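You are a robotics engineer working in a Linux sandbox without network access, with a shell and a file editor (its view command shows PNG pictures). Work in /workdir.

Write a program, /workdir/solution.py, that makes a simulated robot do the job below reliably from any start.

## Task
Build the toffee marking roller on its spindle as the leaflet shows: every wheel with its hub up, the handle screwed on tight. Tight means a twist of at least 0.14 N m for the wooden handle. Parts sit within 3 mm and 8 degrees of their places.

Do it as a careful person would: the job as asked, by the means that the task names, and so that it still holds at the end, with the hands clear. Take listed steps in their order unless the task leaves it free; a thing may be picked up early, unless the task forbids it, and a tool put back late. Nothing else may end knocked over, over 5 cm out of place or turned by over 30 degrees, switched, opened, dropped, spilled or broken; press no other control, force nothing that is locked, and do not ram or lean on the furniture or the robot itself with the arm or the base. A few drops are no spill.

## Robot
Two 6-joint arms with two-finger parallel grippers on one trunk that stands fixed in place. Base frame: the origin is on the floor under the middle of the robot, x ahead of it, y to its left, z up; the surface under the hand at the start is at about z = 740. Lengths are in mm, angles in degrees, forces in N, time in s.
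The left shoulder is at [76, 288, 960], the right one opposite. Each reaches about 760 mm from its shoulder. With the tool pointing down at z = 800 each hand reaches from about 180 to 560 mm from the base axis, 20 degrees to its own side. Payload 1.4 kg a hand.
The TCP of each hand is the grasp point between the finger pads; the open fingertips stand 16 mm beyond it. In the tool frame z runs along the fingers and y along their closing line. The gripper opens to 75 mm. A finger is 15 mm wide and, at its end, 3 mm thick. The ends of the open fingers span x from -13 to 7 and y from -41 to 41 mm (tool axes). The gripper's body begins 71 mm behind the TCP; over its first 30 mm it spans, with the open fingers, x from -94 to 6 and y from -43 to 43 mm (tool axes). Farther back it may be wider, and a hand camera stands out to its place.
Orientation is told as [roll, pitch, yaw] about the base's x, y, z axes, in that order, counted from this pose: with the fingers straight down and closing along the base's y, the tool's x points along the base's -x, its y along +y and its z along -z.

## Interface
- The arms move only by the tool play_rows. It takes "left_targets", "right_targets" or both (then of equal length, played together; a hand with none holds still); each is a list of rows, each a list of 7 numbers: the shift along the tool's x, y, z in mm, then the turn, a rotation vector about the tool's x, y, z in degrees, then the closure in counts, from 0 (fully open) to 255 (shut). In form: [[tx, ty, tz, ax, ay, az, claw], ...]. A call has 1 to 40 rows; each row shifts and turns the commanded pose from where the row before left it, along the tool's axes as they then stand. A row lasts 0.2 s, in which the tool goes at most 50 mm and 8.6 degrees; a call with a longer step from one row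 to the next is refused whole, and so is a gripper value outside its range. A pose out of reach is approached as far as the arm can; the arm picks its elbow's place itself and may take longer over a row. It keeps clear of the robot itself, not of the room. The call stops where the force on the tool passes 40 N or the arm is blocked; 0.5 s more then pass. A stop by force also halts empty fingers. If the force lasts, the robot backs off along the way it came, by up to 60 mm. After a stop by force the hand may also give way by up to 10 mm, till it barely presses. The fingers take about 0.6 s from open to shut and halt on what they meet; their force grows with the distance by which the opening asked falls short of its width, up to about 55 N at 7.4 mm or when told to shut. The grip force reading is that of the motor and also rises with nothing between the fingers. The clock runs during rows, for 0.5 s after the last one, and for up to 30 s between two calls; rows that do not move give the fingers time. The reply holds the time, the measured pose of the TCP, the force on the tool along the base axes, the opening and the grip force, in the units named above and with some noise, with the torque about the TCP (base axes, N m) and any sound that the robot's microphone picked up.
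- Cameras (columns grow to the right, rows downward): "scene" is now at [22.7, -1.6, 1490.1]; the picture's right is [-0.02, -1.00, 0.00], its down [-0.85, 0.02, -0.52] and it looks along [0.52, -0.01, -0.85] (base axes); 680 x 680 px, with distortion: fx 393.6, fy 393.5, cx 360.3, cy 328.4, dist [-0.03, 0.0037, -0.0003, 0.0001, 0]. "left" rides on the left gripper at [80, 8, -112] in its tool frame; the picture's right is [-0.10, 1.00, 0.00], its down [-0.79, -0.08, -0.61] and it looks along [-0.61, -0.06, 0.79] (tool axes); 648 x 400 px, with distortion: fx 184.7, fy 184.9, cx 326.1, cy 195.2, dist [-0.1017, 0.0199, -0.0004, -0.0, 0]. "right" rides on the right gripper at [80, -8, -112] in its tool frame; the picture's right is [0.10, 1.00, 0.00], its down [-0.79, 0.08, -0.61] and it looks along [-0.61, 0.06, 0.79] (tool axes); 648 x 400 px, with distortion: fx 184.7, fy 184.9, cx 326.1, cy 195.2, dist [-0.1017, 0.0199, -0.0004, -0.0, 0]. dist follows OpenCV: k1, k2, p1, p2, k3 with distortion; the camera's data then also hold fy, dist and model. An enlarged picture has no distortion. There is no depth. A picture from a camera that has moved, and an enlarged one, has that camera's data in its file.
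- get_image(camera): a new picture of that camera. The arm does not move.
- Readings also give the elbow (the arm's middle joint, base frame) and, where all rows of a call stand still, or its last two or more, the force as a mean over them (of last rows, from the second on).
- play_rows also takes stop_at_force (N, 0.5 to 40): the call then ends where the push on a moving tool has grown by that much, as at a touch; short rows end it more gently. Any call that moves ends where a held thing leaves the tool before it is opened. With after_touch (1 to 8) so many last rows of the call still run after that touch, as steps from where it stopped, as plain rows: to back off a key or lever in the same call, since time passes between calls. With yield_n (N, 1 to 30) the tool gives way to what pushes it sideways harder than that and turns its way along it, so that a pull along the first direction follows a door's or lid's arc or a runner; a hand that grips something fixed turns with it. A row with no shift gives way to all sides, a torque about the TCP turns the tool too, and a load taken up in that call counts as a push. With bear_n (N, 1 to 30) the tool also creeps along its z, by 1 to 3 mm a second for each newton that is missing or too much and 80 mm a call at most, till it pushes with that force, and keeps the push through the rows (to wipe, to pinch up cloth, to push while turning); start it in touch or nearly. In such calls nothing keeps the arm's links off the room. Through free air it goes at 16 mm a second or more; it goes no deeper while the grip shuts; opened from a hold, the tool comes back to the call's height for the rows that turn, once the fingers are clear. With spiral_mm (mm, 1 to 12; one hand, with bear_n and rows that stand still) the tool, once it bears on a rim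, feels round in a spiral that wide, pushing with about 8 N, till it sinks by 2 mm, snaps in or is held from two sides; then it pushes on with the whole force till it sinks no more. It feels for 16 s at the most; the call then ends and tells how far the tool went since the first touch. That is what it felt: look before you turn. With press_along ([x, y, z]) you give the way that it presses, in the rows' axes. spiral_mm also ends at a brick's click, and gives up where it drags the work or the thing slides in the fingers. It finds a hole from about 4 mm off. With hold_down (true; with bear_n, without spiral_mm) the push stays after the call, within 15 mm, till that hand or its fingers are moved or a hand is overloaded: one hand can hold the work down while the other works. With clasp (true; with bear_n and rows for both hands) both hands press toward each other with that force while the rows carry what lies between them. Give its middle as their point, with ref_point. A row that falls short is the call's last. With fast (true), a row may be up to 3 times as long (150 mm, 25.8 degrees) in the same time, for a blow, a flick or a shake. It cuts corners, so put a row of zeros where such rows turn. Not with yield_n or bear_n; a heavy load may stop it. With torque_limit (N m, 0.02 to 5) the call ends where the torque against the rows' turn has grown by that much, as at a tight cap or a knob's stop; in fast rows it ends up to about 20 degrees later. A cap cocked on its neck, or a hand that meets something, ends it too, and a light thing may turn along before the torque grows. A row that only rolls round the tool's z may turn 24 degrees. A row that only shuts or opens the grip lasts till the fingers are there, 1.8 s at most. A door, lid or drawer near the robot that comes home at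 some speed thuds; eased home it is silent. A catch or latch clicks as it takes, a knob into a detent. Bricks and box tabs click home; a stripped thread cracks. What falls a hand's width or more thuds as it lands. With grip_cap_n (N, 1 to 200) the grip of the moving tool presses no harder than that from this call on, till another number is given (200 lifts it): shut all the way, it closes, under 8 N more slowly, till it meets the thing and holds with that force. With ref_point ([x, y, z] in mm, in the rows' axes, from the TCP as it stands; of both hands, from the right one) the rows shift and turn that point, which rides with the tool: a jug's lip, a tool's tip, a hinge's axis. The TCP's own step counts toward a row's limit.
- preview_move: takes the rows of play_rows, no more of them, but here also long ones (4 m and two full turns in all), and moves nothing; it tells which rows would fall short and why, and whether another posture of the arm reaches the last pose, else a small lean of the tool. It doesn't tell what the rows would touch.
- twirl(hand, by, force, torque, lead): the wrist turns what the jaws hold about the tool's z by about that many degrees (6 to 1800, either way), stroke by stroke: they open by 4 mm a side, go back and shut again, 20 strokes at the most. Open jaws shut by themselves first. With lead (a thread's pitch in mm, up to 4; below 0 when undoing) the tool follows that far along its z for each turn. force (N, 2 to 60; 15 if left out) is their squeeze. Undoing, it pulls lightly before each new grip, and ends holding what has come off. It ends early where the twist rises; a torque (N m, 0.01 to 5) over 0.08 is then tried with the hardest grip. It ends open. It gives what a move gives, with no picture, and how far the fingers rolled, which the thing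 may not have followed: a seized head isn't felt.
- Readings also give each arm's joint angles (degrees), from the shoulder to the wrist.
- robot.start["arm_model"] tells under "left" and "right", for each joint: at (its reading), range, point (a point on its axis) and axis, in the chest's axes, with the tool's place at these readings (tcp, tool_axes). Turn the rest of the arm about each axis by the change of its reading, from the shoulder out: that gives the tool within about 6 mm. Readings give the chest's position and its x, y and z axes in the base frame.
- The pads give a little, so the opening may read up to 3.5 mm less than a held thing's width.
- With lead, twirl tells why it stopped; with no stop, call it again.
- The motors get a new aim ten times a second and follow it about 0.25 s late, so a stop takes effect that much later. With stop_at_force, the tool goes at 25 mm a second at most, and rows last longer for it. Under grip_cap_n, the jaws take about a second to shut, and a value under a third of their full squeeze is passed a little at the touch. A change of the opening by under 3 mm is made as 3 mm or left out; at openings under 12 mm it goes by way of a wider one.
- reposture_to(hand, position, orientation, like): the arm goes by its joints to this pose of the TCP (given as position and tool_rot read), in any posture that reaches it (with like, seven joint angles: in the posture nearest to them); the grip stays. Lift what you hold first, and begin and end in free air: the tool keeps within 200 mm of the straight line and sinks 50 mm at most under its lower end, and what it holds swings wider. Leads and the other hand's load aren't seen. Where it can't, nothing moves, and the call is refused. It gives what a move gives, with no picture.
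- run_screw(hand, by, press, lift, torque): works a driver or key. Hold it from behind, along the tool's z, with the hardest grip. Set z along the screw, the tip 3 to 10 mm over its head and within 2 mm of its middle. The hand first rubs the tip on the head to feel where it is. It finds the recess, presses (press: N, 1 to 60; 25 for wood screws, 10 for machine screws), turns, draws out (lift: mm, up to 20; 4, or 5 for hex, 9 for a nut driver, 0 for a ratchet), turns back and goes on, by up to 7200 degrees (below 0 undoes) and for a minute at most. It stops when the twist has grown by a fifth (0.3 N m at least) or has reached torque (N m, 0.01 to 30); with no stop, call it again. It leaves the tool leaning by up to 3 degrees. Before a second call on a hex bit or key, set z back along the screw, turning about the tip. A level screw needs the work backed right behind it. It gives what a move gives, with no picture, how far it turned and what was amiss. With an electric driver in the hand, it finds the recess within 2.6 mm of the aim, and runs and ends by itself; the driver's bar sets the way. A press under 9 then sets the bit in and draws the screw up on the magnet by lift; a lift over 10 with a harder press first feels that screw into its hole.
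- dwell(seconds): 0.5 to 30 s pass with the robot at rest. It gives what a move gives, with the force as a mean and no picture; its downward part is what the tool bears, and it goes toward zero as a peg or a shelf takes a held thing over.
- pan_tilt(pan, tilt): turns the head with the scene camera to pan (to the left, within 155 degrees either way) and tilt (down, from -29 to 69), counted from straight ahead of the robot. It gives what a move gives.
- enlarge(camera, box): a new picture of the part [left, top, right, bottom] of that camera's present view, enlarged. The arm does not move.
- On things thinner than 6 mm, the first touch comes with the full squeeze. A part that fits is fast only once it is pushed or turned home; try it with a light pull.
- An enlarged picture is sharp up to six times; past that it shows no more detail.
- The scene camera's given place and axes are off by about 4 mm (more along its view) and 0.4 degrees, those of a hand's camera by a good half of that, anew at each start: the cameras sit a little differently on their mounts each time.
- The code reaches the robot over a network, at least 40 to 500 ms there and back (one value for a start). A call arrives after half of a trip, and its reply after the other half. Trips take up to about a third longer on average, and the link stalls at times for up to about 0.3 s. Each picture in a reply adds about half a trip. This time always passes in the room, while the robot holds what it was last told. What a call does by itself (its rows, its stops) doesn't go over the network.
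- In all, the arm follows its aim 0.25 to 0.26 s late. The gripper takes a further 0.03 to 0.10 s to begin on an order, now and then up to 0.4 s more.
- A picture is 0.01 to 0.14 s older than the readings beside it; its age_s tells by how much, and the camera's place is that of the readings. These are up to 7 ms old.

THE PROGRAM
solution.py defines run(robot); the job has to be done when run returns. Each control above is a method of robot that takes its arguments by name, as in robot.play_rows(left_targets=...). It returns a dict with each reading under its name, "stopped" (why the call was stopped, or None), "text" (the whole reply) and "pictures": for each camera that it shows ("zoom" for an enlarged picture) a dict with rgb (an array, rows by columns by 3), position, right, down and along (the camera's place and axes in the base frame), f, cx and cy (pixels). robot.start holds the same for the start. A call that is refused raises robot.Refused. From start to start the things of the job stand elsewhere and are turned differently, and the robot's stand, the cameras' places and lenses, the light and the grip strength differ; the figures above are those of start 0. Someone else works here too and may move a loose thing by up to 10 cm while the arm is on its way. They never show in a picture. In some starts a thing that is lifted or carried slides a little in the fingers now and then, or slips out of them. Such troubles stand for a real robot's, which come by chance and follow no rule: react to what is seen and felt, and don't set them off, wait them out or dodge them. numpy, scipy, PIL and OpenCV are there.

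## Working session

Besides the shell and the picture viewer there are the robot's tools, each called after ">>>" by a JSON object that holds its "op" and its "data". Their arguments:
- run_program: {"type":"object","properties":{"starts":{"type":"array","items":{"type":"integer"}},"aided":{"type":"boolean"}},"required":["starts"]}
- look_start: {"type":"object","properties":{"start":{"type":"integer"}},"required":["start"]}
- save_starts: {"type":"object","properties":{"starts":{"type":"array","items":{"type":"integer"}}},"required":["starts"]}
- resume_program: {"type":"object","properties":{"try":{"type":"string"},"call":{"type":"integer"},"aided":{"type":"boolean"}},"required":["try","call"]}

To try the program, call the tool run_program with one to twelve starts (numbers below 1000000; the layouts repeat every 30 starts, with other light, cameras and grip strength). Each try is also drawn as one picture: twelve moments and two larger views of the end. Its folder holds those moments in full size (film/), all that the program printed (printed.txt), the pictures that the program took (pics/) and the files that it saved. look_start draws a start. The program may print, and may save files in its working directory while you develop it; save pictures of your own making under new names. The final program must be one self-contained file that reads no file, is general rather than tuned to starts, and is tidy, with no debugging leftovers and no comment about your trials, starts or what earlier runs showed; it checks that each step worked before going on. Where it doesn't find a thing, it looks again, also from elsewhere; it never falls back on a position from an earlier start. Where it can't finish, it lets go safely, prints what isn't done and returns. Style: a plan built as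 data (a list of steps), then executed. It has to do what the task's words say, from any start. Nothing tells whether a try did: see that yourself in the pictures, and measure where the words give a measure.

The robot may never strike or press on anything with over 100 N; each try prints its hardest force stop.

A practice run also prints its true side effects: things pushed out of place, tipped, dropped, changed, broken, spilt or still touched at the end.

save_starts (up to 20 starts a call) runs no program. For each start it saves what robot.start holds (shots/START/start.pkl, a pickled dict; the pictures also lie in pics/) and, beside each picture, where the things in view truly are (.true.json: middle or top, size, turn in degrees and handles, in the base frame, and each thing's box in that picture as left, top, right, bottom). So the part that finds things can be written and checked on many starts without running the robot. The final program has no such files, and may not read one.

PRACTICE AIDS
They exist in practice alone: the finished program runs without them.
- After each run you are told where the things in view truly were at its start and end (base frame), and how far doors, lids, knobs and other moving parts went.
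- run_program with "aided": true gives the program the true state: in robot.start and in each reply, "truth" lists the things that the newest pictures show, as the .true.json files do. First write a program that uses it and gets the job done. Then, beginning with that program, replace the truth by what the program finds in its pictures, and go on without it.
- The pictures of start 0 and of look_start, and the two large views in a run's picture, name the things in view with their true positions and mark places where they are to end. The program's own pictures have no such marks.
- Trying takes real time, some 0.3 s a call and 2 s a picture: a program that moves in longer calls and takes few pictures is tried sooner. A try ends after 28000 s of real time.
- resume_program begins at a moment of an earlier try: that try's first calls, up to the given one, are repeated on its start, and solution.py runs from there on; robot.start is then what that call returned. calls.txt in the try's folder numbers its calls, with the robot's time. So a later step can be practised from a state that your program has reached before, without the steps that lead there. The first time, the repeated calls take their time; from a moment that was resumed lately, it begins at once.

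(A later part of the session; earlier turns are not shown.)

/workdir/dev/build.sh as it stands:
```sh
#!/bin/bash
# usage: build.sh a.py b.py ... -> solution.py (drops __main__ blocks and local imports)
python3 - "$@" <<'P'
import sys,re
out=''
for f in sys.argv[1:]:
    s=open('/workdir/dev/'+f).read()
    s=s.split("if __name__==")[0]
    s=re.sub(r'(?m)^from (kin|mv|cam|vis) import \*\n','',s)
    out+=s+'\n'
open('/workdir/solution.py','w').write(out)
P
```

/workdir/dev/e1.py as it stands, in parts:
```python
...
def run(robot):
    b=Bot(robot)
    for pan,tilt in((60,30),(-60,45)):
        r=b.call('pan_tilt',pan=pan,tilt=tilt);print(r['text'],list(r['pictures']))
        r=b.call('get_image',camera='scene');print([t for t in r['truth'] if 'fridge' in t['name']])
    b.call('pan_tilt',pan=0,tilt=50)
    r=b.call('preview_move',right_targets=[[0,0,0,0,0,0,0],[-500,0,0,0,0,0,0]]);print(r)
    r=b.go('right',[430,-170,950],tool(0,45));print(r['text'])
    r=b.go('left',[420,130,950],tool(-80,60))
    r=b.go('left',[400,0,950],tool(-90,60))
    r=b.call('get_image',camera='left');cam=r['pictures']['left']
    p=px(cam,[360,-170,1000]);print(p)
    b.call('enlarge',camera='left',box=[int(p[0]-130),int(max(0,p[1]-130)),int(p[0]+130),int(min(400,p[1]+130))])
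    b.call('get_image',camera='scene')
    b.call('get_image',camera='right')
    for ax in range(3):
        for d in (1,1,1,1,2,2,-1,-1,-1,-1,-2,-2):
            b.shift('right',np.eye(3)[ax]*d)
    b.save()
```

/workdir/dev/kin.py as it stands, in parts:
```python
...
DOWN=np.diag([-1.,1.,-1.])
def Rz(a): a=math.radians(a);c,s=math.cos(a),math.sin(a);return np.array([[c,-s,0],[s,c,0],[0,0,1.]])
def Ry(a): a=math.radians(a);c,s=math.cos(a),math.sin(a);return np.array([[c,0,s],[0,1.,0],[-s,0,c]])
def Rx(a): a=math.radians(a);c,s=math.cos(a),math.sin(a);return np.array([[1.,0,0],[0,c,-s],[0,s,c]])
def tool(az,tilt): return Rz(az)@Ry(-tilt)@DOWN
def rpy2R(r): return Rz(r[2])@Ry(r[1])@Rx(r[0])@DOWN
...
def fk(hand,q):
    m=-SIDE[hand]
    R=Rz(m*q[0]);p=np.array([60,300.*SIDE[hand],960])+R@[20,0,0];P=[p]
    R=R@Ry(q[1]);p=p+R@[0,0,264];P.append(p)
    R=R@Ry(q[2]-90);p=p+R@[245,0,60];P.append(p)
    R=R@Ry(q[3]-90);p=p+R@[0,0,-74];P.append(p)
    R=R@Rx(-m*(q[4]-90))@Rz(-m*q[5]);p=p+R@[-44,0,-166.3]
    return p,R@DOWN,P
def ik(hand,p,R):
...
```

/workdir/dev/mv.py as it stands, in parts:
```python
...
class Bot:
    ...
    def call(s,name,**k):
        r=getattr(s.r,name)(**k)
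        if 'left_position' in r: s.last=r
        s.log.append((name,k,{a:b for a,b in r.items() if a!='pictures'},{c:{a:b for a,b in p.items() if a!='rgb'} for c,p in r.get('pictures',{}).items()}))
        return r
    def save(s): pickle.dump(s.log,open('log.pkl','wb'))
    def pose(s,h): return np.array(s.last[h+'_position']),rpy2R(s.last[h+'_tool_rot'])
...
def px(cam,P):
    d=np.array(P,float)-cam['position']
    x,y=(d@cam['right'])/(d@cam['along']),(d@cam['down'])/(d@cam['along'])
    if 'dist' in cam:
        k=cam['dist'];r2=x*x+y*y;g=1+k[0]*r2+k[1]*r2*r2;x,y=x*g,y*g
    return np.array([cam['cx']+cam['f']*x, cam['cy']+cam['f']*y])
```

>>> {"op": "run_program", "data": {"starts": [0], "aided": true}}

```text
start 0: the program ran to its end; ended at 44 s after 49 calls; force stops 0; side effects: none; picture: runs/005_start0/film.png
truly, at the start (base frame, mm): brass marking wheel middle [404.0, 76.0, 747.0], turned -44.0 degrees; long red spacer middle [369.0, -265.0, 753.0], turned -95.0 degrees; brass marking wheel middle [341.0, 189.0, 747.0], turned 127.0 degrees; short blue spacer middle [625.0, -231.0, 747.0], turned -19.0 degrees; brass marking wheel middle [516.0, -238.0, 747.0], turned -44.0 degrees; short blue spacer middle [527.0, 52.0, 747.0], turned -118.0 degrees; brass marking wheel middle [565.0, 231.0, 747.0], turned 149.0 degrees; long red spacer middle [440.0, -137.0, 753.0], turned -33.0 degrees; brass marking wheel middle [624.0, 86.0, 747.0], turned 55.0 degrees; steel collar middle [699.0, -186.0, 745.0], turned -147.0 degrees; wooden handle middle [351.0, -159.0, 752.0], turned 133.0 degrees; roller spindle middle [530.0, -50.0, 881.0], turned -90.0 degrees
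truly, at the end (base frame, mm): brass marking wheel middle [404.0, 76.0, 747.0], turned -44.0 degrees; long red spacer middle [369.0, -265.0, 753.0], turned -95.0 degrees; brass marking wheel middle [341.0, 189.0, 747.0], turned 127.0 degrees; short blue spacer middle [625.0, -231.0, 747.0], turned -19.0 degrees; brass marking wheel middle [516.0, -238.0, 747.0], turned -44.0 degrees; short blue spacer middle [527.0, 52.0, 747.0], turned -118.0 degrees; brass marking wheel middle [565.0, 231.0, 747.0], turned 149.0 degrees; long red spacer middle [440.0, -137.0, 753.0], turned -33.0 degrees; brass marking wheel middle [624.0, 86.0, 747.0], turned 55.0 degrees; steel collar middle [699.0, -186.0, 745.0], turned -147.0 degrees; wooden handle middle [351.0, -159.0, 752.0], turned 133.0 degrees; roller spindle middle [530.0, -50.0, 881.0], turned -90.0 degrees
0] 26.5 p [ 430.  -167.7  945.3]
shift right [0. 1. 0.] got [-0.4  1.6 -0.1] [-0.1 -0.   0.1] None F [3.0, 0.6, 0.9] 27.3 p [ 429.6 -166.1  945.2]
shift right [0. 1. 0.] got [ 0.  -0.1 -0.1] [ 0.  -0.1  0. ] None F [2.6, -0.6, -0.2] 28.1 p [ 429.6 -166.2  945.1]
shift right [0. 2. 0.] got [-0.9  1.6  0.1] [0. 0. 0.] None F [2.0, -0.1, -0.3] 28.9 p [ 428.7 -164.6  945.2]
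shift right [0. 2. 0.] got [-0.7  2.2  0.3] [ 0.1 -0.1 -0. ] None F [0.4, -0.8, -0.9] 29.7 p [ 428.  -162.4  945.5]
shift right [-0. -1. -0.] got [ 0.  -0.2  0. ] [0. 0. 0.] None F [1.3, 0.3, -0.4] 30.5 p [ 428.  -162.6  945.5]
shift right [-0. -1. -0.] got [ 0.1 -0.2  0.1] [ 0.  -0.  -0.1] None F [1.2, 0.4, 0.1] 31.3 p [ 428.1 -162.8  945.6]
shift right [-0. -1. -0.] got [ 0.2 -0.7 -0.2] [0. 0. 0.] None F [1.1, 0.6, 0.1] 32.1 p [ 428.3 -163.5  945.4]
shift right [-0. -1. -0.] got [ 0.2 -0.5  0. ] [ 0.   0.  -0.1] None F [1.5, 1.1, 0.2] 32.9 p [ 428.5 -164.   945.4]
shift right [-0. -2. -0.] got [ 0.4 -0.9  0.1] [-0.1 -0.  -0.2] None F [2.5, 1.9, 1.1] 33.7 p [ 428.9 -164.9  945.5]
shift right [-0. -2. -0.] got [ 0.3 -1.3 -0.1] [-0.   0.  -0.2] None F [2.6, 1.6, 1.1] 34.5 p [ 429.2 -166.2  945.4]
shift right [0. 0. 1.] got [ 0.1 -0.3  0. ] [0. 0. 0.] None F [2.9, 2.5, 1.2] 35.3 p [ 429.3 -166.5  945.4]
shift right [0. 0. 1.] got [ 0.  -0.1  0. ] [0. 0. 0.] None F [3.3, 1.8, -1.0] 36.1 p [ 429.3 -166.6  945.4]
shift right [0. 0. 1.] got [0.  0.  0.1] [0. 0. 0.] None F [1.8, 1.7, -0.9] 36.9 p [ 429.3 -166.6  945.5]
shift right [0. 0. 1.] got [ 0.  -0.1  0. ] [ 0.  -0.  -0.1] None F [2.1, 1.9, -0.7] 37.7 p [ 429.3 -166.7  945.5]
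shift right [0. 0. 2.] got [0.1 0.  0.1] [ 0.  -0.1 -0. ] None F [1.6, 0.9, -0.8] 38.6 p [ 429.4 -166.7  945.6]
shift right [0. 0. 2.] got [ 0.  -0.1  0.5] [0. 0. 0.] None F [1.4, 1.4, -1.4] 39.4 p [ 429.4 -166.8  946.1]
shift right [-0. -0. -1.] got [0.1 0.  0.1] [0. 0. 0.] None F [1.5, 1.7, -2.5] 40.2 p [ 429.5 -166.8  946.2]
shift right [-0. -0. -1.] got [0.  0.  0.1] [0.1 0.  0.1] None F [1.8, 1.3, -1.1] 41.0 p [ 429.5 -166.8  946.3]
shift right [-0. -0. -1.] got [ 0.  -0.1  0. ] [0. 0. 0.] None F [1.6, 1.3, -1.3] 41.8 p [ 429.5 -166.9  946.3]
shift right [-0. -0. -1.] got [0. 0. 0.] [0. 0. 0.] None F [3.1, 2.0, -0.4] 42.6 p [ 429.5 -166.9  946.3]
shift right [-0. -0. -2.] got [ 0.  -0.1  0. ] [0. 0. 0.] None F [2.4, 1.7, 0.2] 43.4 p [ 429.5 -167.   946.3]
shift right [-0. -0. -2.] got [ 0.  -0.1 -0.1] [0. 0. 0.] None F [2.7, 2.6, 0.3] 44.2 p [ 429.5 -167.1  946.2]
```

```bash
cd /workdir/runs/005_start0; ls pics | grep png; cut -c1-260 printed.txt | grep -v -e '^left_' -e '^chest' | head -90 | tail -75; cd pics;  python3 -c "
import cv2,numpy as np
r=lambda n:cv2.imread(n+'.png')
cv2.imwrite('/tmp/a.png',np.hstack([r('002_scene'),r('004_scene')]))
"
```

```text
000_left.png
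000_right.png
000_scene.png
002_scene.png
004_scene.png
011_left.png
012_zoom.png
013_scene.png
014_right.png
time: 1.8
right_position: [398.2, -303.6, 883.3]
right_tool_rot: [-0.6, -0.6, 0.7]
right_ft_force: [-0.2, -0.6, -0.8]
right_ft_torque: [-0.01, -0.02, 0.01]
right_width: 75.0
right_finger_force: 0.1
right_joint angles: [-0.2, 26.5, 0.0, 93.8, 59.0, 90.6, -0.9]
right_elbow: [198.0, -300.0, 1195.9]
head pan, tilt: [60.1, 30.0] []
[]
time: 4.5
right_position: [398.2, -303.6, 883.3]
right_tool_rot: [-0.6, -0.6, 0.7]
right_ft_force: [0.5, -1.1, -0.9]
right_ft_torque: [-0.01, 0.0, 0.01]
right_width: 75.0
right_finger_force: 0.0
right_joint angles: [-0.2, 26.5, 0.0, 93.8, 59.0, 90.6, -0.9]
right_elbow: [198.0, -300.0, 1195.9]
head pan, tilt: [-60.0, 44.9] []
[]
{'stopped': None, 'text': 'right hand would fall short: row 2 (row 2: joint 4 at its end (1 is at the shoulder); short by 372.0 mm and 0.0 degrees; no clear posture reaches the last pose from here)', 'right hand would fall short': 'row 2 (row 2: joint 4 at its
go right [ 430 -170  950] err [-3.9  2.7 -7.1] [-0.3  3.   1.8] None F [4.0, 1.4, 0.8] 8.8 []
time: 8.8
right_position: [426.1, -167.3, 942.9]
right_tool_rot: [-0.4, -42.0, 2.1]
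right_ft_force: [4.0, 1.4, 0.8]
right_ft_torque: [-0.02, 0.08, 0.1]
right_width: 75.0
right_finger_force: 0.1
right_joint angles: [24.5, 1.4, 0.0, 118.7, 20.2, 105.1, 17.0]
right_elbow: [84.1, -289.1, 1224.0]
right joints allow a turn about the tool's z of: [100.0, -140.0]
head pan, tilt: [0.0, 49.9]
go left [420 130 950] err [-12.    3.2  -8.3] [1.7 3.6 2. ] None F [-4.8, -0.9, -0.6] 12.6 []
go left [400   0 950] err [-4.1  1.9 10.3] [-1.7 -2.6 -2.6] None F [-4.2, 2.7, -1.5] 14.3 []
[317.  199.8]
shift right [1. 0. 0.] got [0.2 0.1 0.1] [ 0.1 -0.1  0.1] None F [2.8, 0.7, 1.8] 15.8 p [ 429.5 -167.4  944.8]
shift right [1. 0. 0.] got [ 0.2 -0.4  0. ] [ 0.   0.  -0.1] None F [2.7, 1.3, 0.6] 16.6 p [ 429.7 -167.8  944.8]
shift right [1. 0. 0.] got [ 0.4 -0.6  0. ] [-0.  -0.  -0.1] None F [2.0, 0.3, 0.3] 17.4 p [ 430.1 -168.4  944.8]
shift right [1. 0. 0.] got [ 0.  -0.1  0. ] [0. 0. 0.] None F [3.3, 1.2, 0.5] 18.2 p [ 430.1 -168.5  944.8]
shift right [2. 0. 0.] got [ 0.5 -0.7  0.1] [ 0.  -0.1 -0.1] None F [0.8, 0.6, -0.1] 19.0 p [ 430.6 -169.2  944.9]
shift right [2. 0. 0.] got [ 0.1 -0.1  0. ] [0. 0. 0.] None F [-1.0, -0.2, -1.4] 19.8 p [ 430.7 -169.3  944.9]
shift right [-1. -0. -0.] got [0. 0. 0.] [-0.  -0.  -0.1] None F [-0.2, 0.2, -0.1] 20.6 p [ 430.7 -169.3  944.9]
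shift right [-1. -0. -0.] got [0.  0.1 0.1] [0. 0. 0.] None F [0.7, 0.6, 0.0] 21.4 p [ 430.7 -169.2  945. ]
shift right [-1. -0. -0.] got [-0.2  0.7  0. ] [0.1 0.  0.2] None F [0.6, 0.7, -0.8] 22.2 p [ 430.5 -168.5  945. ]
shift right [-1. -0. -0.] got [ 0.  -0.1  0. ] [0. 0. 0.] None F [0.7, 0.5, 0.3] 23.2 p [ 430.5 -168.6  945. ]
shift right [-2. -0. -0.] got [-0.2  0.4  0.1] [0. 0. 0.] None F [2.4, 0.7, 1.0] 24.0 p [ 430.3 -168.2  945.1]
shift right [-2. -0. -0.] got [-0.2  0.6  0.2] [-0.  -0.   0.1] None F [4.1, 1.5, 1.0] 24.8 p [ 430.1 -167.6  945.3]
shift right [0. 1. 0.] got [-0.1  0.1  0. ] [0. 0. 0.] None F [3.3, 1.4, 0.9] 25.7 p [ 430.  -167.5  945.3]
shift right [0. 1. 0.] got [ 0.  -0.2  0. ] [-0.2 -0.1 -0.1] None F [3.7, 0.5, 0.0] 26.5 p [ 430.  -167.7  945.3]
shift right [0. 1. 0.] got [-0.4  1.6 -0.1] [-0.1 -0.   0.1] None F [3.0, 0.6, 0.9] 27.3 p [ 429.6 -166.1  945.2]
shift right [0. 1. 0.] got [ 0.  -0.1 -0.1] [ 0.  -0.1  0. ] None F [2.6, -0.6, -0.2] 28.1 p [ 429.6 -166.2  945.1]
shift right [0. 2. 0.] got [-0.9  1.6  0.1] [0. 0. 0.] None F [2.0, -0.1, -0.3] 28.9 p [ 428.7 -164.6  945.2]
shift right [0. 2. 0.] got [-0.7  2.2  0.3] [ 0.1 -0.1 -0. ] None F [0.4, -0.8, -0.9] 29.7 p [ 428.  -162.4  945.5]
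shift right [-0. -1. -0.] got [ 0.  -0.2  0. ] [0. 0. 0.] None F [1.3, 0.3, -0.4] 30.5 p [ 428.  -162.6  945.5]
shift right [-0. -1. -0.] got [ 0.1 -0.2  0.1] [ 0.  -0.  -0.1] None F [1.2, 0.4, 0.1] 31.3 p [ 428.1 -162.8  945.6]
shift right [-0. -1. -0.] got [ 0.2 -0.7 -0.2] [0. 0. 0.] None F [1.1, 0.6, 0.1] 32.1 p [ 428.3 -163.5  945.4]
shift right [-0. -1. -0.] got [ 0.2 -0.5  0. ] [ 0.   0.  -0.1] None F [1.5, 1.1, 0.2] 32.9 p [ 428.5 -164.   945.4]
shift right [-0. -2. -0.] got [ 0.4 -0.9  0.1] [-0.1 -0.  -0.2] None F [2.5, 1.9, 1.1] 33.7 p [ 428.9 -164.9  945.5]
shift right [-0. -2. -0.] got [ 0.3 -1.3 -0.1] [-0.   0.  -0.2] None F [2.6, 1.6, 1.1] 34.5 p [ 429.2 -166.2  945.4]
shift right [0. 0. 1.] got [ 0.1 -0.3  0. ] [0. 0. 0.] None F [2.9, 2.5, 1.2] 35.3 p [ 429.3 -166.5  945.4]
shift right [0. 0. 1.] got [ 0.  -0.1  0. ] [0. 0. 0.] None F [3.3, 1.8, -1.0] 36.1 p [ 429.3 -166.6  945.4]
shift right [0. 0. 1.] got [0.  0.  0.1] [0. 0. 0.] None F [1.8, 1.7, -0.9] 36.9 p [ 429.3 -166.6  945.5]
shift right [0. 0. 1.] got [ 0.  -0.1  0. ] [ 0.  -0.  -0.1] None F [2.1, 1.9, -0.7] 37.7 p [ 429.3 -166.7  945.5]
shift right [0. 0. 2.] got [0.1 0.  0.1] [ 0.  -0.1 -0. ] None F [1.6, 0.9, -0.8] 38.6 p [ 429.4 -166.7  945.6]
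shift right [0. 0. 2.] got [ 0.  -0.1  0.5] [0. 0. 0.] None F [1.4, 1.4, -1.4] 39.4 p [ 429.4 -166.8  946.1]
shift right [-0. -0. -1.] got [0.1 0.  0.1] [0. 0. 0.] None F [1.5, 1.7, -2.5] 40.2 p [ 429.5 -166.8  946.2]
shift right [-0. -0. -1.] got [0.  0.  0.1] [0.1 0.  0.1] None F [1.8, 1.3, -1.1] 41.0 p [ 429.5 -166.8  946.3]
shift right [-0. -0. -1.] got [ 0.  -0.1  0. ] [0. 0. 0.] None F [1.6, 1.3, -1.3] 41.8 p [ 429.5 -166.9  946.3]
shift right [-0. -0. -1.] got [0. 0. 0.] [0. 0. 0.] None F [3.1, 2.0, -0.4] 42.6 p [ 429.5 -166.9  946.3]
shift right [-0. -0. -2.] got [ 0.  -0.1  0. ] [0. 0. 0.] None F [2.4, 1.7, 0.2] 43.4 p [ 429.5 -167.   946.3]
shift right [-0. -0. -2.] got [ 0.  -0.1 -0.1] [0. 0. 0.] None F [2.7, 2.6, 0.3] 44.2 p [ 429.5 -167.1  946.2]
```

View /tmp/a.png

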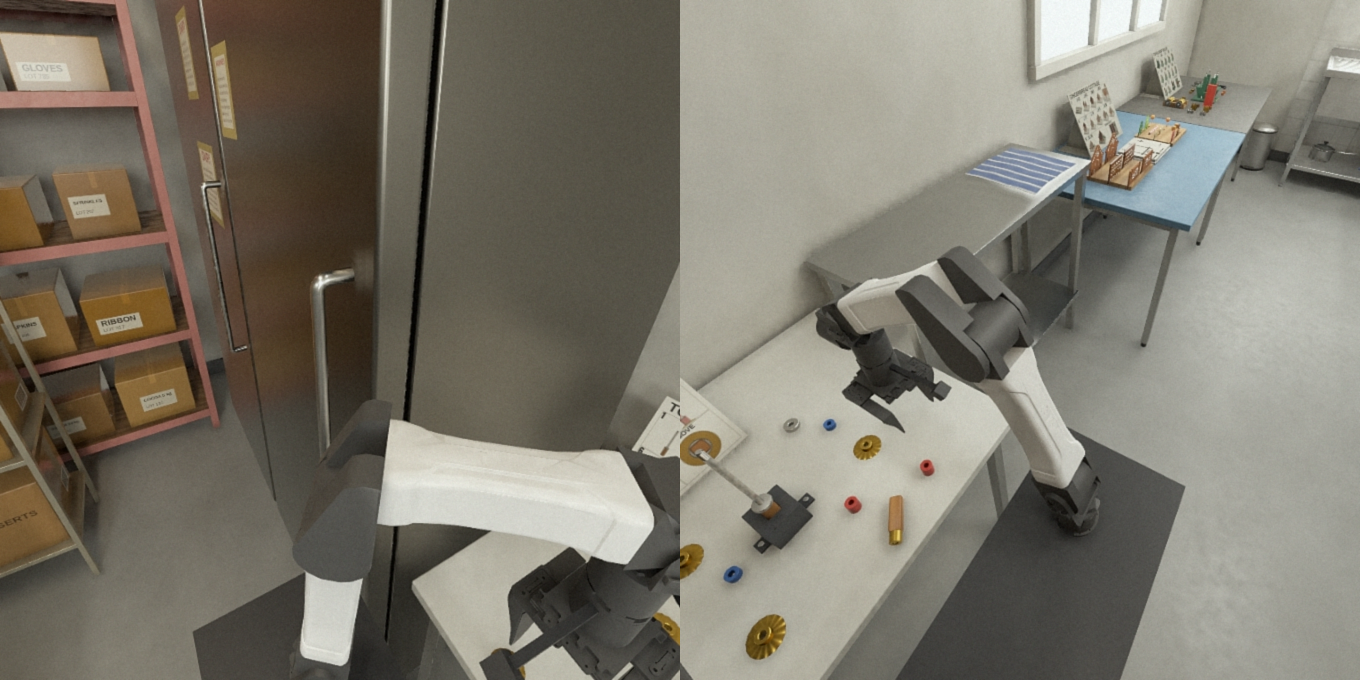

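```bash
cd /workdir/runs/005_start0/pics;  python3 -c "
import cv2,numpy as np
r=lambda n:cv2.imread(n+'.png')
print(r('012_zoom').shape)
z=r('012_zoom'); a=np.zeros((1080,1360,3),np.uint8)
a[:z.shape[0],:z.shape[1]]=z[:680,:680]; a[:680,680:]=r('013_scene'); a[680:,:648]=r('011_left'); a[680:,680:1328]=r('014_right')
cv2.imwrite('/tmp/a.png',a)
"; cat 012_zoom.json
```

```text
(398, 648, 3)
{"position": [411.3, 137.1, 945.0], "right": [0.987, -0.0896, 0.1329], "down": [-0.1165, 0.1686, 0.9788], "along": [-0.1102, -0.9816, 0.156], "f": 254.6, "cx": 340.6, "cy": 192.2, "age_s": 0.036}
```

View /tmp/a.png

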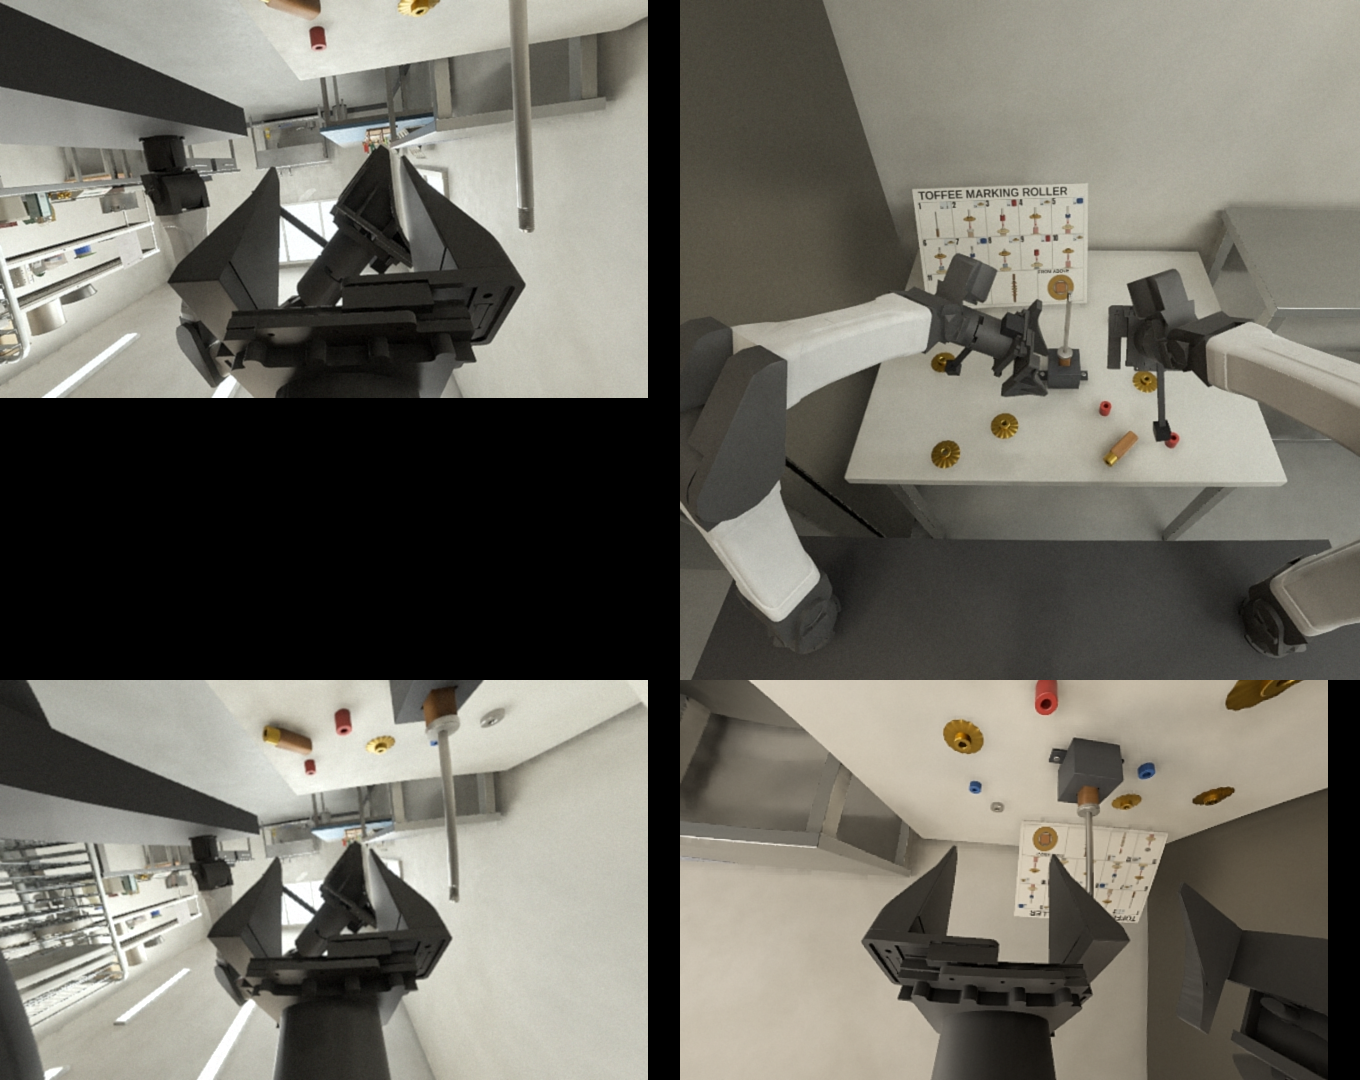

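```bash
cd /workdir/dev; cat >> mv.py <<'E'
def R2rpy(R): return Rot.from_matrix(R@DOWN).as_euler('xyz',degrees=True)
class Arm:
    def __init__(s,b,h): s.b=b;s.h=h;s.cmd=None
    @property
    def q(s): return np.delete(s.b.last[s.h+'_joint angles'],2)
    def repost(s,p,R):
        r=s.b.call('reposture_to',hand=s.h,position=list(map(float,p)),orientation=R2rpy(R).tolist())
        s.cmd=(np.array(p,float),R);return r
    def path(s,poses,step=30,dstep=6,still=0,**k):
        rows=[]
        for p,R in poses:
            rows+=s.b.rows(s.h,*s.cmd,np.array(p,float),R,step,dstep);s.cmd=(np.array(p,float),R)
        rows+=[[0]*6+[s.b.claw[s.h]]]*still
        while rows:
            r=s.b.call('play_rows',**{s.h+'_targets':rows[:40]},**k);rows=rows[40:]
        return r
    def qc(s): return ik(s.h,*s.cmd)
    def goq(s,qs,**k): return s.path([fk(s.h,q)[:2] for q in qs],**k)
E
cat > e2.py <<'E'
from mv import *
def run(robot):
    b=Bot(robot);a=Arm(b,'right')
    b.call('pan_tilt',pan=-10,tilt=50)
    p=np.array([470,-170,1000.]);R=tool(25,45)
    a.repost(p,R);q0=a.qc();print('q0',q0)
    for i in range(4):
        print('settle',a.q-q0,b.pose('right')[0]-p,b.last['time']);b.call('dwell',seconds=1)
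    for j in range(6):
        amp=2.5 if j<3 else 5
        seq=np.r_[np.arange(1,6),np.arange(4,-6,-1),np.arange(-4,1)]*amp/5
        out=[]
        for d in seq:
            q=q0.copy();q[j]+=d;a.goq([q]);out.append(a.q[j]-q0[j])
        print('J',j,seq);print('   ',np.array(out), 'others',a.q-q0)
    for amp,rep in ((1,1),(1,2),(1.5,2),(1,1)):
      for dq in (0,0.3,0.6):
        A=np.array([1.5,2,2,3,3,3])*amp
        qs=[]
        for k in range(10):
            qs+=[q0+dq+A*(1-k/10)*(-1)**k]*rep
        a.goq(qs+[q0+dq],step=50,dstep=8.5)
        print('dither',amp,rep,dq,a.q-q0,b.pose('right')[0]-p,b.last['right_ft_force'],b.last['time'])
    for R in (Rz(60)@Rx(-60)@Ry(-90)@DOWN,Rz(40)@Rx(30)@Ry(-90)@DOWN):
        print(ik('right',np.array([400,-100,1100.]),R))
        a.repost([400,-100,1100],R);print(b.pose('right'))
        cam=b.call('get_image',camera='scene')['pictures']['scene']
        c=px(cam,np.array([400,-100,1100])+R@[0,0,-70])
        b.call('enlarge',camera='scene',box=[int(c[0]-100),int(c[1]-100),int(c[0]+100),int(c[1]+100)])
    b.save()
E
./build.sh kin.py mv.py e2.py
```

```text
(no output)
```

>>> {"op": "run_program", "data": {"starts": [0], "aided": true}}

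```text
start 0: the program ran to its end; ended at 172 s after 144 calls; force stops 0; side effects: none; picture: runs/006_start0/film.png
truly, at the start (base frame, mm): brass marking wheel middle [404.0, 76.0, 747.0], turned -44.0 degrees; long red spacer middle [369.0, -265.0, 753.0], turned -95.0 degrees; brass marking wheel middle [341.0, 189.0, 747.0], turned 127.0 degrees; short blue spacer middle [625.0, -231.0, 747.0], turned -19.0 degrees; brass marking wheel middle [516.0, -238.0, 747.0], turned -44.0 degrees; short blue spacer middle [527.0, 52.0, 747.0], turned -118.0 degrees; brass marking wheel middle [565.0, 231.0, 747.0], turned 149.0 degrees; long red spacer middle [440.0, -137.0, 753.0], turned -33.0 degrees; brass marking wheel middle [624.0, 86.0, 747.0], turned 55.0 degrees; steel collar middle [699.0, -186.0, 745.0], turned -147.0 degrees; wooden handle middle [351.0, -159.0, 752.0], turned 133.0 degrees; roller spindle middle [530.0, -50.0, 881.0], turned -90.0 degrees
truly, at the end (base frame, mm): brass marking wheel middle [404.0, 76.0, 747.0], turned -44.0 degrees; long red spacer middle [369.0, -265.0, 753.0], turned -95.0 degrees; brass marking wheel middle [341.0, 189.0, 747.0], turned 127.0 degrees; short blue spacer middle [625.0, -231.0, 747.0], turned -19.0 degrees; brass marking wheel middle [516.0, -238.0, 747.0], turned -44.0 degrees; short blue spacer middle [527.0, 52.0, 747.0], turned -118.0 degrees; brass marking wheel middle [565.0, 231.0, 747.0], turned 149.0 degrees; long red spacer middle [440.0, -137.0, 753.0], turned -33.0 degrees; brass marking wheel middle [624.0, 86.0, 747.0], turned 55.0 degrees; steel collar middle [699.0, -186.0, 745.0], turned -147.0 degrees; wooden handle middle [351.0, -159.0, 752.0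], turned 133.0 degrees; roller spindle middle [530.0, -50.0, 881.0], turned -90.0 degrees
   2.5  2.   1.5  1.   0.5  0.  -0.5 -1.  -1.5 -2.  -2.5 -2.  -1.5 -1.  -0.5  0. ]
    [-0.2 -0.1 -0.1  0.5  1.1  1.1  1.1  1.1  1.1  1.1  1.   0.5  0.1 -0.4 -0.9 -0.9 -0.9 -0.9 -0.9 -0.8] others [-0.1 -0.8 -0.2  0.5  0.6  0.5]
J 2 [ 0.5  1.   1.5  2.   2.5  2.   1.5  1.   0.5  0.  -0.5 -1.  -1.5 -2.  -2.5 -2.  -1.5 -1.  -0.5  0. ]
    [-0.2  0.   0.7  1.4  1.9  1.9  1.9  1.9  1.9  1.8  1.3  0.2  0.2 -0.8 -1.3 -1.3 -1.2 -1.2 -1.2 -0.6] others [-0.  -0.8 -0.6  0.5  0.6  0.4]
J 3 [ 1.  2.  3.  4.  5.  4.  3.  2.  1.  0. -1. -2. -3. -4. -5. -4. -3. -2. -1.  0.]
    [ 0.5  0.8  1.9  3.   3.9  4.2  4.1  3.8  2.7  1.6  0.9  0.  -0.9 -2.4 -3.2 -3.2 -3.2 -2.9 -2.2 -1.1] others [-0.1 -0.7 -0.4 -1.1  0.5  0.4]
J 4 [ 1.  2.  3.  4.  5.  4.  3.  2.  1.  0. -1. -2. -3. -4. -5. -4. -3. -2. -1.  0.]
    [ 0.6  0.8  1.4  2.7  3.5  3.5  3.3  2.9  2.4  1.1  0.3 -0.8 -1.8 -3.1 -3.5 -3.6 -3.5 -3.4 -2.6 -1.7] others [-0.1 -0.6 -0.3 -0.6 -1.7  0.4]
J 5 [ 1.  2.  3.  4.  5.  4.  3.  2.  1.  0. -1. -2. -3. -4. -5. -4. -3. -2. -1.  0.]
    [ 0.4  0.8  2.   3.   3.9  4.   4.   3.2  2.   0.9  0.1 -0.8 -2.1 -2.8 -4.2 -4.3 -4.1 -3.2 -2.  -1.1] others [-0.1 -0.6 -0.2 -0.5 -0.8 -1.1]
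dither 1 1 0 [ 0.1 -0.2  0.3  0.   0.2 -0. ] [-1.5 -1.1 -0.5] [-1.5, 0.1, -1.3] 110.3
dither 1 1 0.3 [0.2 0.4 0.3 0.7 0.2 0.3] [-3.7 -0.3 -7.1] [0.8, 0.6, -0.2] 114.3
dither 1 1 0.6 [0.6 0.6 0.9 1.  0.5 0.5] [ -7.2   0.8 -12.3] [0.9, 0.1, -0.8] 118.3
dither 1 2 0 [-0.   0.1  0.2  0.5 -0.1 -0. ] [-2.2 -0.8 -2.8] [2.3, 2.3, 1.2] 124.1
dither 1 2 0.3 [0.4 0.2 0.6 0.4 0.3 0.2] [-4.5  1.  -7. ] [0.8, 1.2, -0.2] 130.1
dither 1 2 0.6 [0.5 0.8 1.1 0.8 0.4 0.2] [ -7.3   0.2 -14.6] [2.6, 1.1, 0.4] 136.1
dither 1.5 2 0 [-0.2  0.1  0.2  0.4 -0.1 -0.3] [-1.6 -2.2 -3. ] [0.6, 0.1, 0.0] 142.9
dither 1.5 2 0.3 [ 0.1  0.2  0.   1.   0.1 -0.1] [-3.5 -0.7 -3.9] [-0.4, -0.5, -0.1] 149.7
dither 1.5 2 0.6 [0.5 0.9 0.3 0.9 0.5 0.1] [ -4.5   0.4 -10.5] [3.4, 0.4, 1.8] 156.5
dither 1 1 0 [-0.   0.4  0.2  0.4  0.  -0.4] [-1.6 -1.3 -4.9] [2.1, 0.6, 0.5] 160.3
dither 1 1 0.3 [ 0.4  0.4  0.8  0.7  0.4 -0. ] [-5.4 -0.2 -9.3] [1.2, 0.0, -0.1] 164.3
dither 1 1 0.6 [0.5 0.6 0.8 0.7 0.4 0.1] [ -5.9   0.6 -11.2] [-0.9, -0.4, -0.7] 168.3
[ 18.5 -21.3 144.5 -33.2  48.5 -60. ]
(array([ 407.6, -106.1, 1085.9]), array([[ 0.7, -0.5,  0.5],
       [-0.5,  0.3,  0.8],
       [-0.6, -0.8, -0.1]]))
[ 18.6 -21.8 141.  -29.2  68.6  30. ]
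(array([ 399.3,  -99.5, 1084.5]), array([[-0.3, -0.6,  0.7],
       [ 0.3,  0.7,  0.7],
       [-0.9,  0.4, -0. ]]))
```

```bash
cd /workdir/runs/006_start0; ls; head -9 printed.txt; cd pics; ls *zoom.png; cat *zoom.json; python3 -c "
import cv2,numpy as np,glob
ims=[cv2.imread(f) for f in sorted(glob.glob('*zoom.png'))]
cv2.imwrite('/tmp/a.png',(255*(np.hstack(ims)/255.)**0.6).astype(np.uint8))
"
```

```text
calls.txt
film
film.png
log.pkl
pics
printed.txt
solution.py
q0 [ 15.7   4.6 104.1  26.7  83.5  -6.6]
settle [ 0.3 -0.2 -1.8  2.5  1.2  1.3] [-1.7 -1.5  7.5] 2.2
settle [ 0.3 -0.2 -1.1  1.2  1.1  0.8] [-0.2 -0.8  5.7] 3.8
settle [ 0.3 -0.2 -1.1  1.2  1.1  0.8] [-0.3 -0.8  5.5] 5.5
settle [ 0.3 -0.2 -1.   1.2  1.1  0.8] [-0.4 -0.9  5.2] 7.1
J 0 [ 0.5  1.   1.5  2.   2.5  2.   1.5  1.   0.5  0.  -0.5 -1.  -1.5 -2.  -2.5 -2.  -1.5 -1.  -0.5  0. ]
    [ 0.4  0.7  1.2  1.8  2.3  2.1  1.9  1.5  0.9  0.5 -0.  -0.6 -0.9 -1.5 -1.9 -1.8 -1.6 -1.2 -0.7 -0.5] others [-0.5 -0.2 -0.6  0.9  0.7  0.5]
J 1 [ 0.5  1.   1.5  2.   2.5  2.   1.5  1.   0.5  0.  -0.5 -1.  -1.5 -2.  -2.5 -2.  -1.5 -1.  -0.5  0. ]
    [-0.2 -0.1 -0.1  0.5  1.1  1.1  1.1  1.1  1.1  1.1  1.   0.5  0.1 -0.4 -0.9 -0.9 -0.9 -0.9 -0.9 -0.8] others [-0.1 -0.8 -0.2  0.5  0.6  0.5]
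166_zoom.png
169_zoom.png
{"position": [30.6, -13.6, 1501.2], "right": [-0.1753, -0.9845, 0.0], "down": [-0.7536, 0.1342, -0.6434], "along": [0.6335, -0.1128, -0.7655], "f": 1328.7, "cx": 126.4, "cy": 375.3, "age_s": 0.035}{"position": [30.6, -13.6, 1501.2], "right": [-0.1753, -0.9845, 0.0], "down": [-0.7536, 0.1342, -0.6434], "along": [0.6335, -0.1128, -0.7655], "f": 1329.3, "cx": 150.3, "cy": 334.3, "age_s": 0.042}
```

View /tmp/a.png

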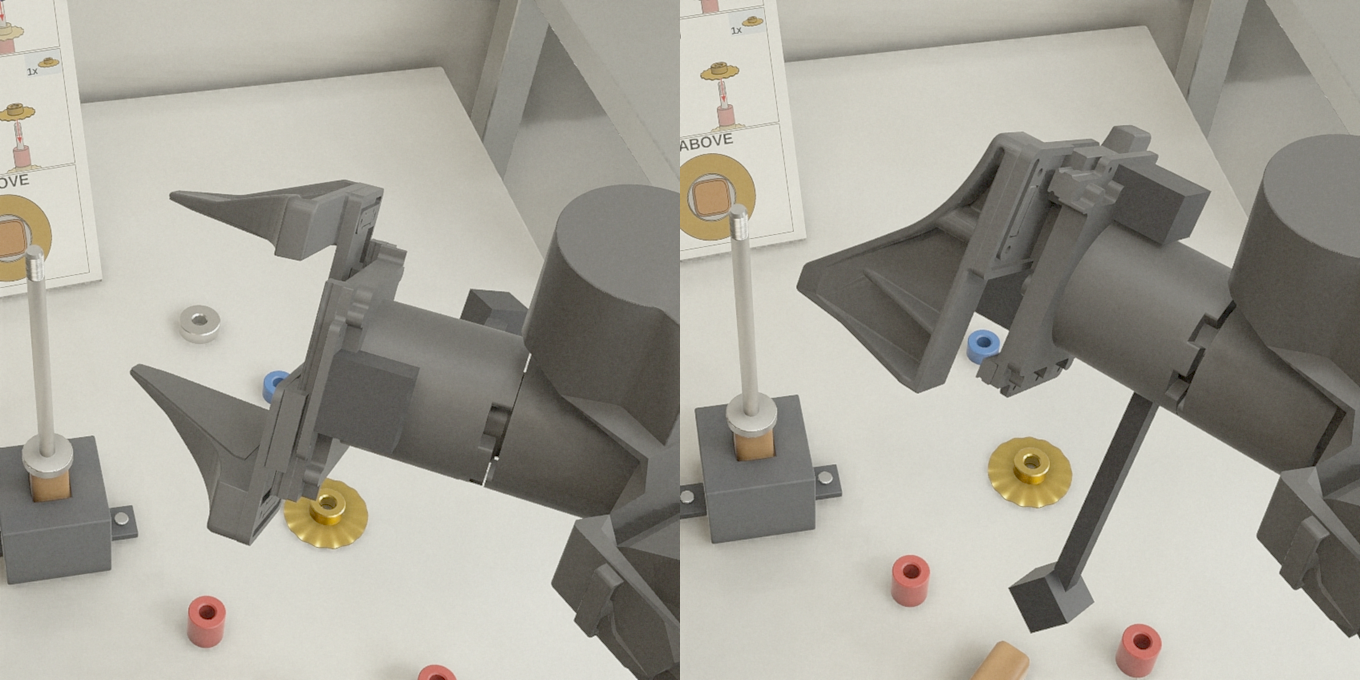

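```bash
cd /workdir/dev; cat > cam.py <<'E'
from mv import *
import json,glob
def loadcam(path):
    c=json.load(open(path+'.json'))
    c={k:(np.array(v) if isinstance(v,list) else v) for k,v in c.items()}
    c['rgb']=cv2.imread(path+'.png')[:,:,::-1].copy();return c
def camR(c): return np.array([c['right'],c['down'],c['along']]).T
def proj(c,P):
    d=(np.asarray(P,float)-c['position'])@camR(c)
    xy=d[...,:2]/d[...,2:]
    if 'dist' in c:
        k=c['dist'];r2=(xy**2).sum(-1,keepdims=True);xy=xy*(1+k[0]*r2+k[1]*r2*r2)
    return xy*[c['f'],c.get('fy',c['f'])]+[c['cx'],c['cy']]
def ray(c,uv):
    xy0=(np.asarray(uv,float)-[c['cx'],c['cy']])/[c['f'],c.get('fy',c['f'])];xy=xy0
    if 'dist' in c:
        k=c['dist']
        for _ in range(20):
            r2=(xy**2).sum(-1,keepdims=True);xy=xy0/(1+k[0]*r2+k[1]*r2*r2)
    return np.concatenate([xy,np.ones_like(xy[...,:1])],-1)@camR(c).T
def onz(c,uv,z):
    d=ray(c,uv);return c['position']+d*((z-c['position'][2])/d[...,2:])
def start(i): return pickle.load(open(f'/workdir/shots/{i}/start.pkl','rb'))
def truth(i):
    th={}
    for f in glob.glob(f'/workdir/shots/{i}/pics/*.true.json'):
        for t in json.load(open(f))['things']: th[(t['name'],tuple(t['centre']))]=t
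    return list(th.values())
E
cat > /tmp/t.py <<'E'
import sys;sys.path.insert(0,'/workdir/dev')
from cam import *
log=pickle.load(open('/workdir/runs/006_start0/log.pkl','rb'))
rs=[l[2] for l in log if l[0]=='reposture_to']
c=loadcam('/workdir/runs/006_start0/pics/169_zoom');r=rs[-1]
p=np.array(r['right_position']);R=rpy2R(r['right_tool_rot'])
print('view dir in tool',R.T@(c['position']-p))
for y in (-39,39):
  for uv in [(799,288),(805,265),(917,390),(925,210),(1000,137)]:
    d=R.T@ray(c,(uv[0]-680,uv[1]));o=R.T@(c['position']-p);print(y,uv,o+d*(y-o[1])/d[1])
for uv in [(1011,593),(1031,632),(1092,602),(1050,563),(1075,570),(1148,400)]:
    d=R.T@ray(c,(uv[0]-680,uv[1]));o=R.T@(c['position']-p);print('cam',uv,o+d*(-8-o[1])/d[1])
ims=[]
for i in (0,1,9,11,16,18,19,22):
    s=start(i);c=s['pictures']['scene'];sp=[t for t in truth(i) if 'spindle' in t['name']][0]['centre']
    X,Y=np.meshgrid(np.linspace(500,-400,450),np.linspace(550,-550,550),indexing='ij')
    uv=proj(c,np.stack([X+sp[0],Y+sp[1],X*0+740],-1)).astype(np.float32)
    im=cv2.remap(c['rgb'][:,:,::-1],uv[...,0],uv[...,1],cv2.INTER_LINEAR)
    for k in range(0,550,50): cv2.line(im,(k+25,0),(k+25,8),(0,0,255));cv2.line(im,(0,k),(8,k),(0,0,255))
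    ims.append(im)
cv2.imwrite('/tmp/a.png',cv2.resize(np.vstack([np.hstack(ims[:4]),np.hstack(ims[4:])]),None,fx=.8,fy=.8,interpolation=cv2.INTER_AREA))
E
python3 /tmp/t.py
```

```text
view dir in tool [-235.7  458.9 -225.5]
-39 (799, 288) [ 42.3 -39.   58.5]
-39 (805, 265) [ 29.8 -39.   58.7]
-39 (917, 390) [ 58.1 -39.  -16.5]
-39 (925, 210) [-23.4 -39.    7.7]
-39 (1000, 137) [-68.1 -39.  -14.9]
39 (799, 288) [-1.2 39.  14. ]
39 (805, 265) [-11.8  39.   14.2]
39 (917, 390) [ 12.1  39.  -49.2]
39 (925, 210) [-56.6  39.  -28.8]
39 (1000, 137) [-94.4  39.  -47.9]
cam (1011, 593) [ 104.    -8.  -101.8]
cam (1031, 632) [ 115.7   -8.  -116.5]
cam (1092, 602) [  85.5   -8.  -134.8]
cam (1050, 563) [  80.    -8.  -112.2]
cam (1075, 570) [  76.4   -8.  -123. ]
cam (1148, 400) [  -8.7   -8.  -122.3]
```

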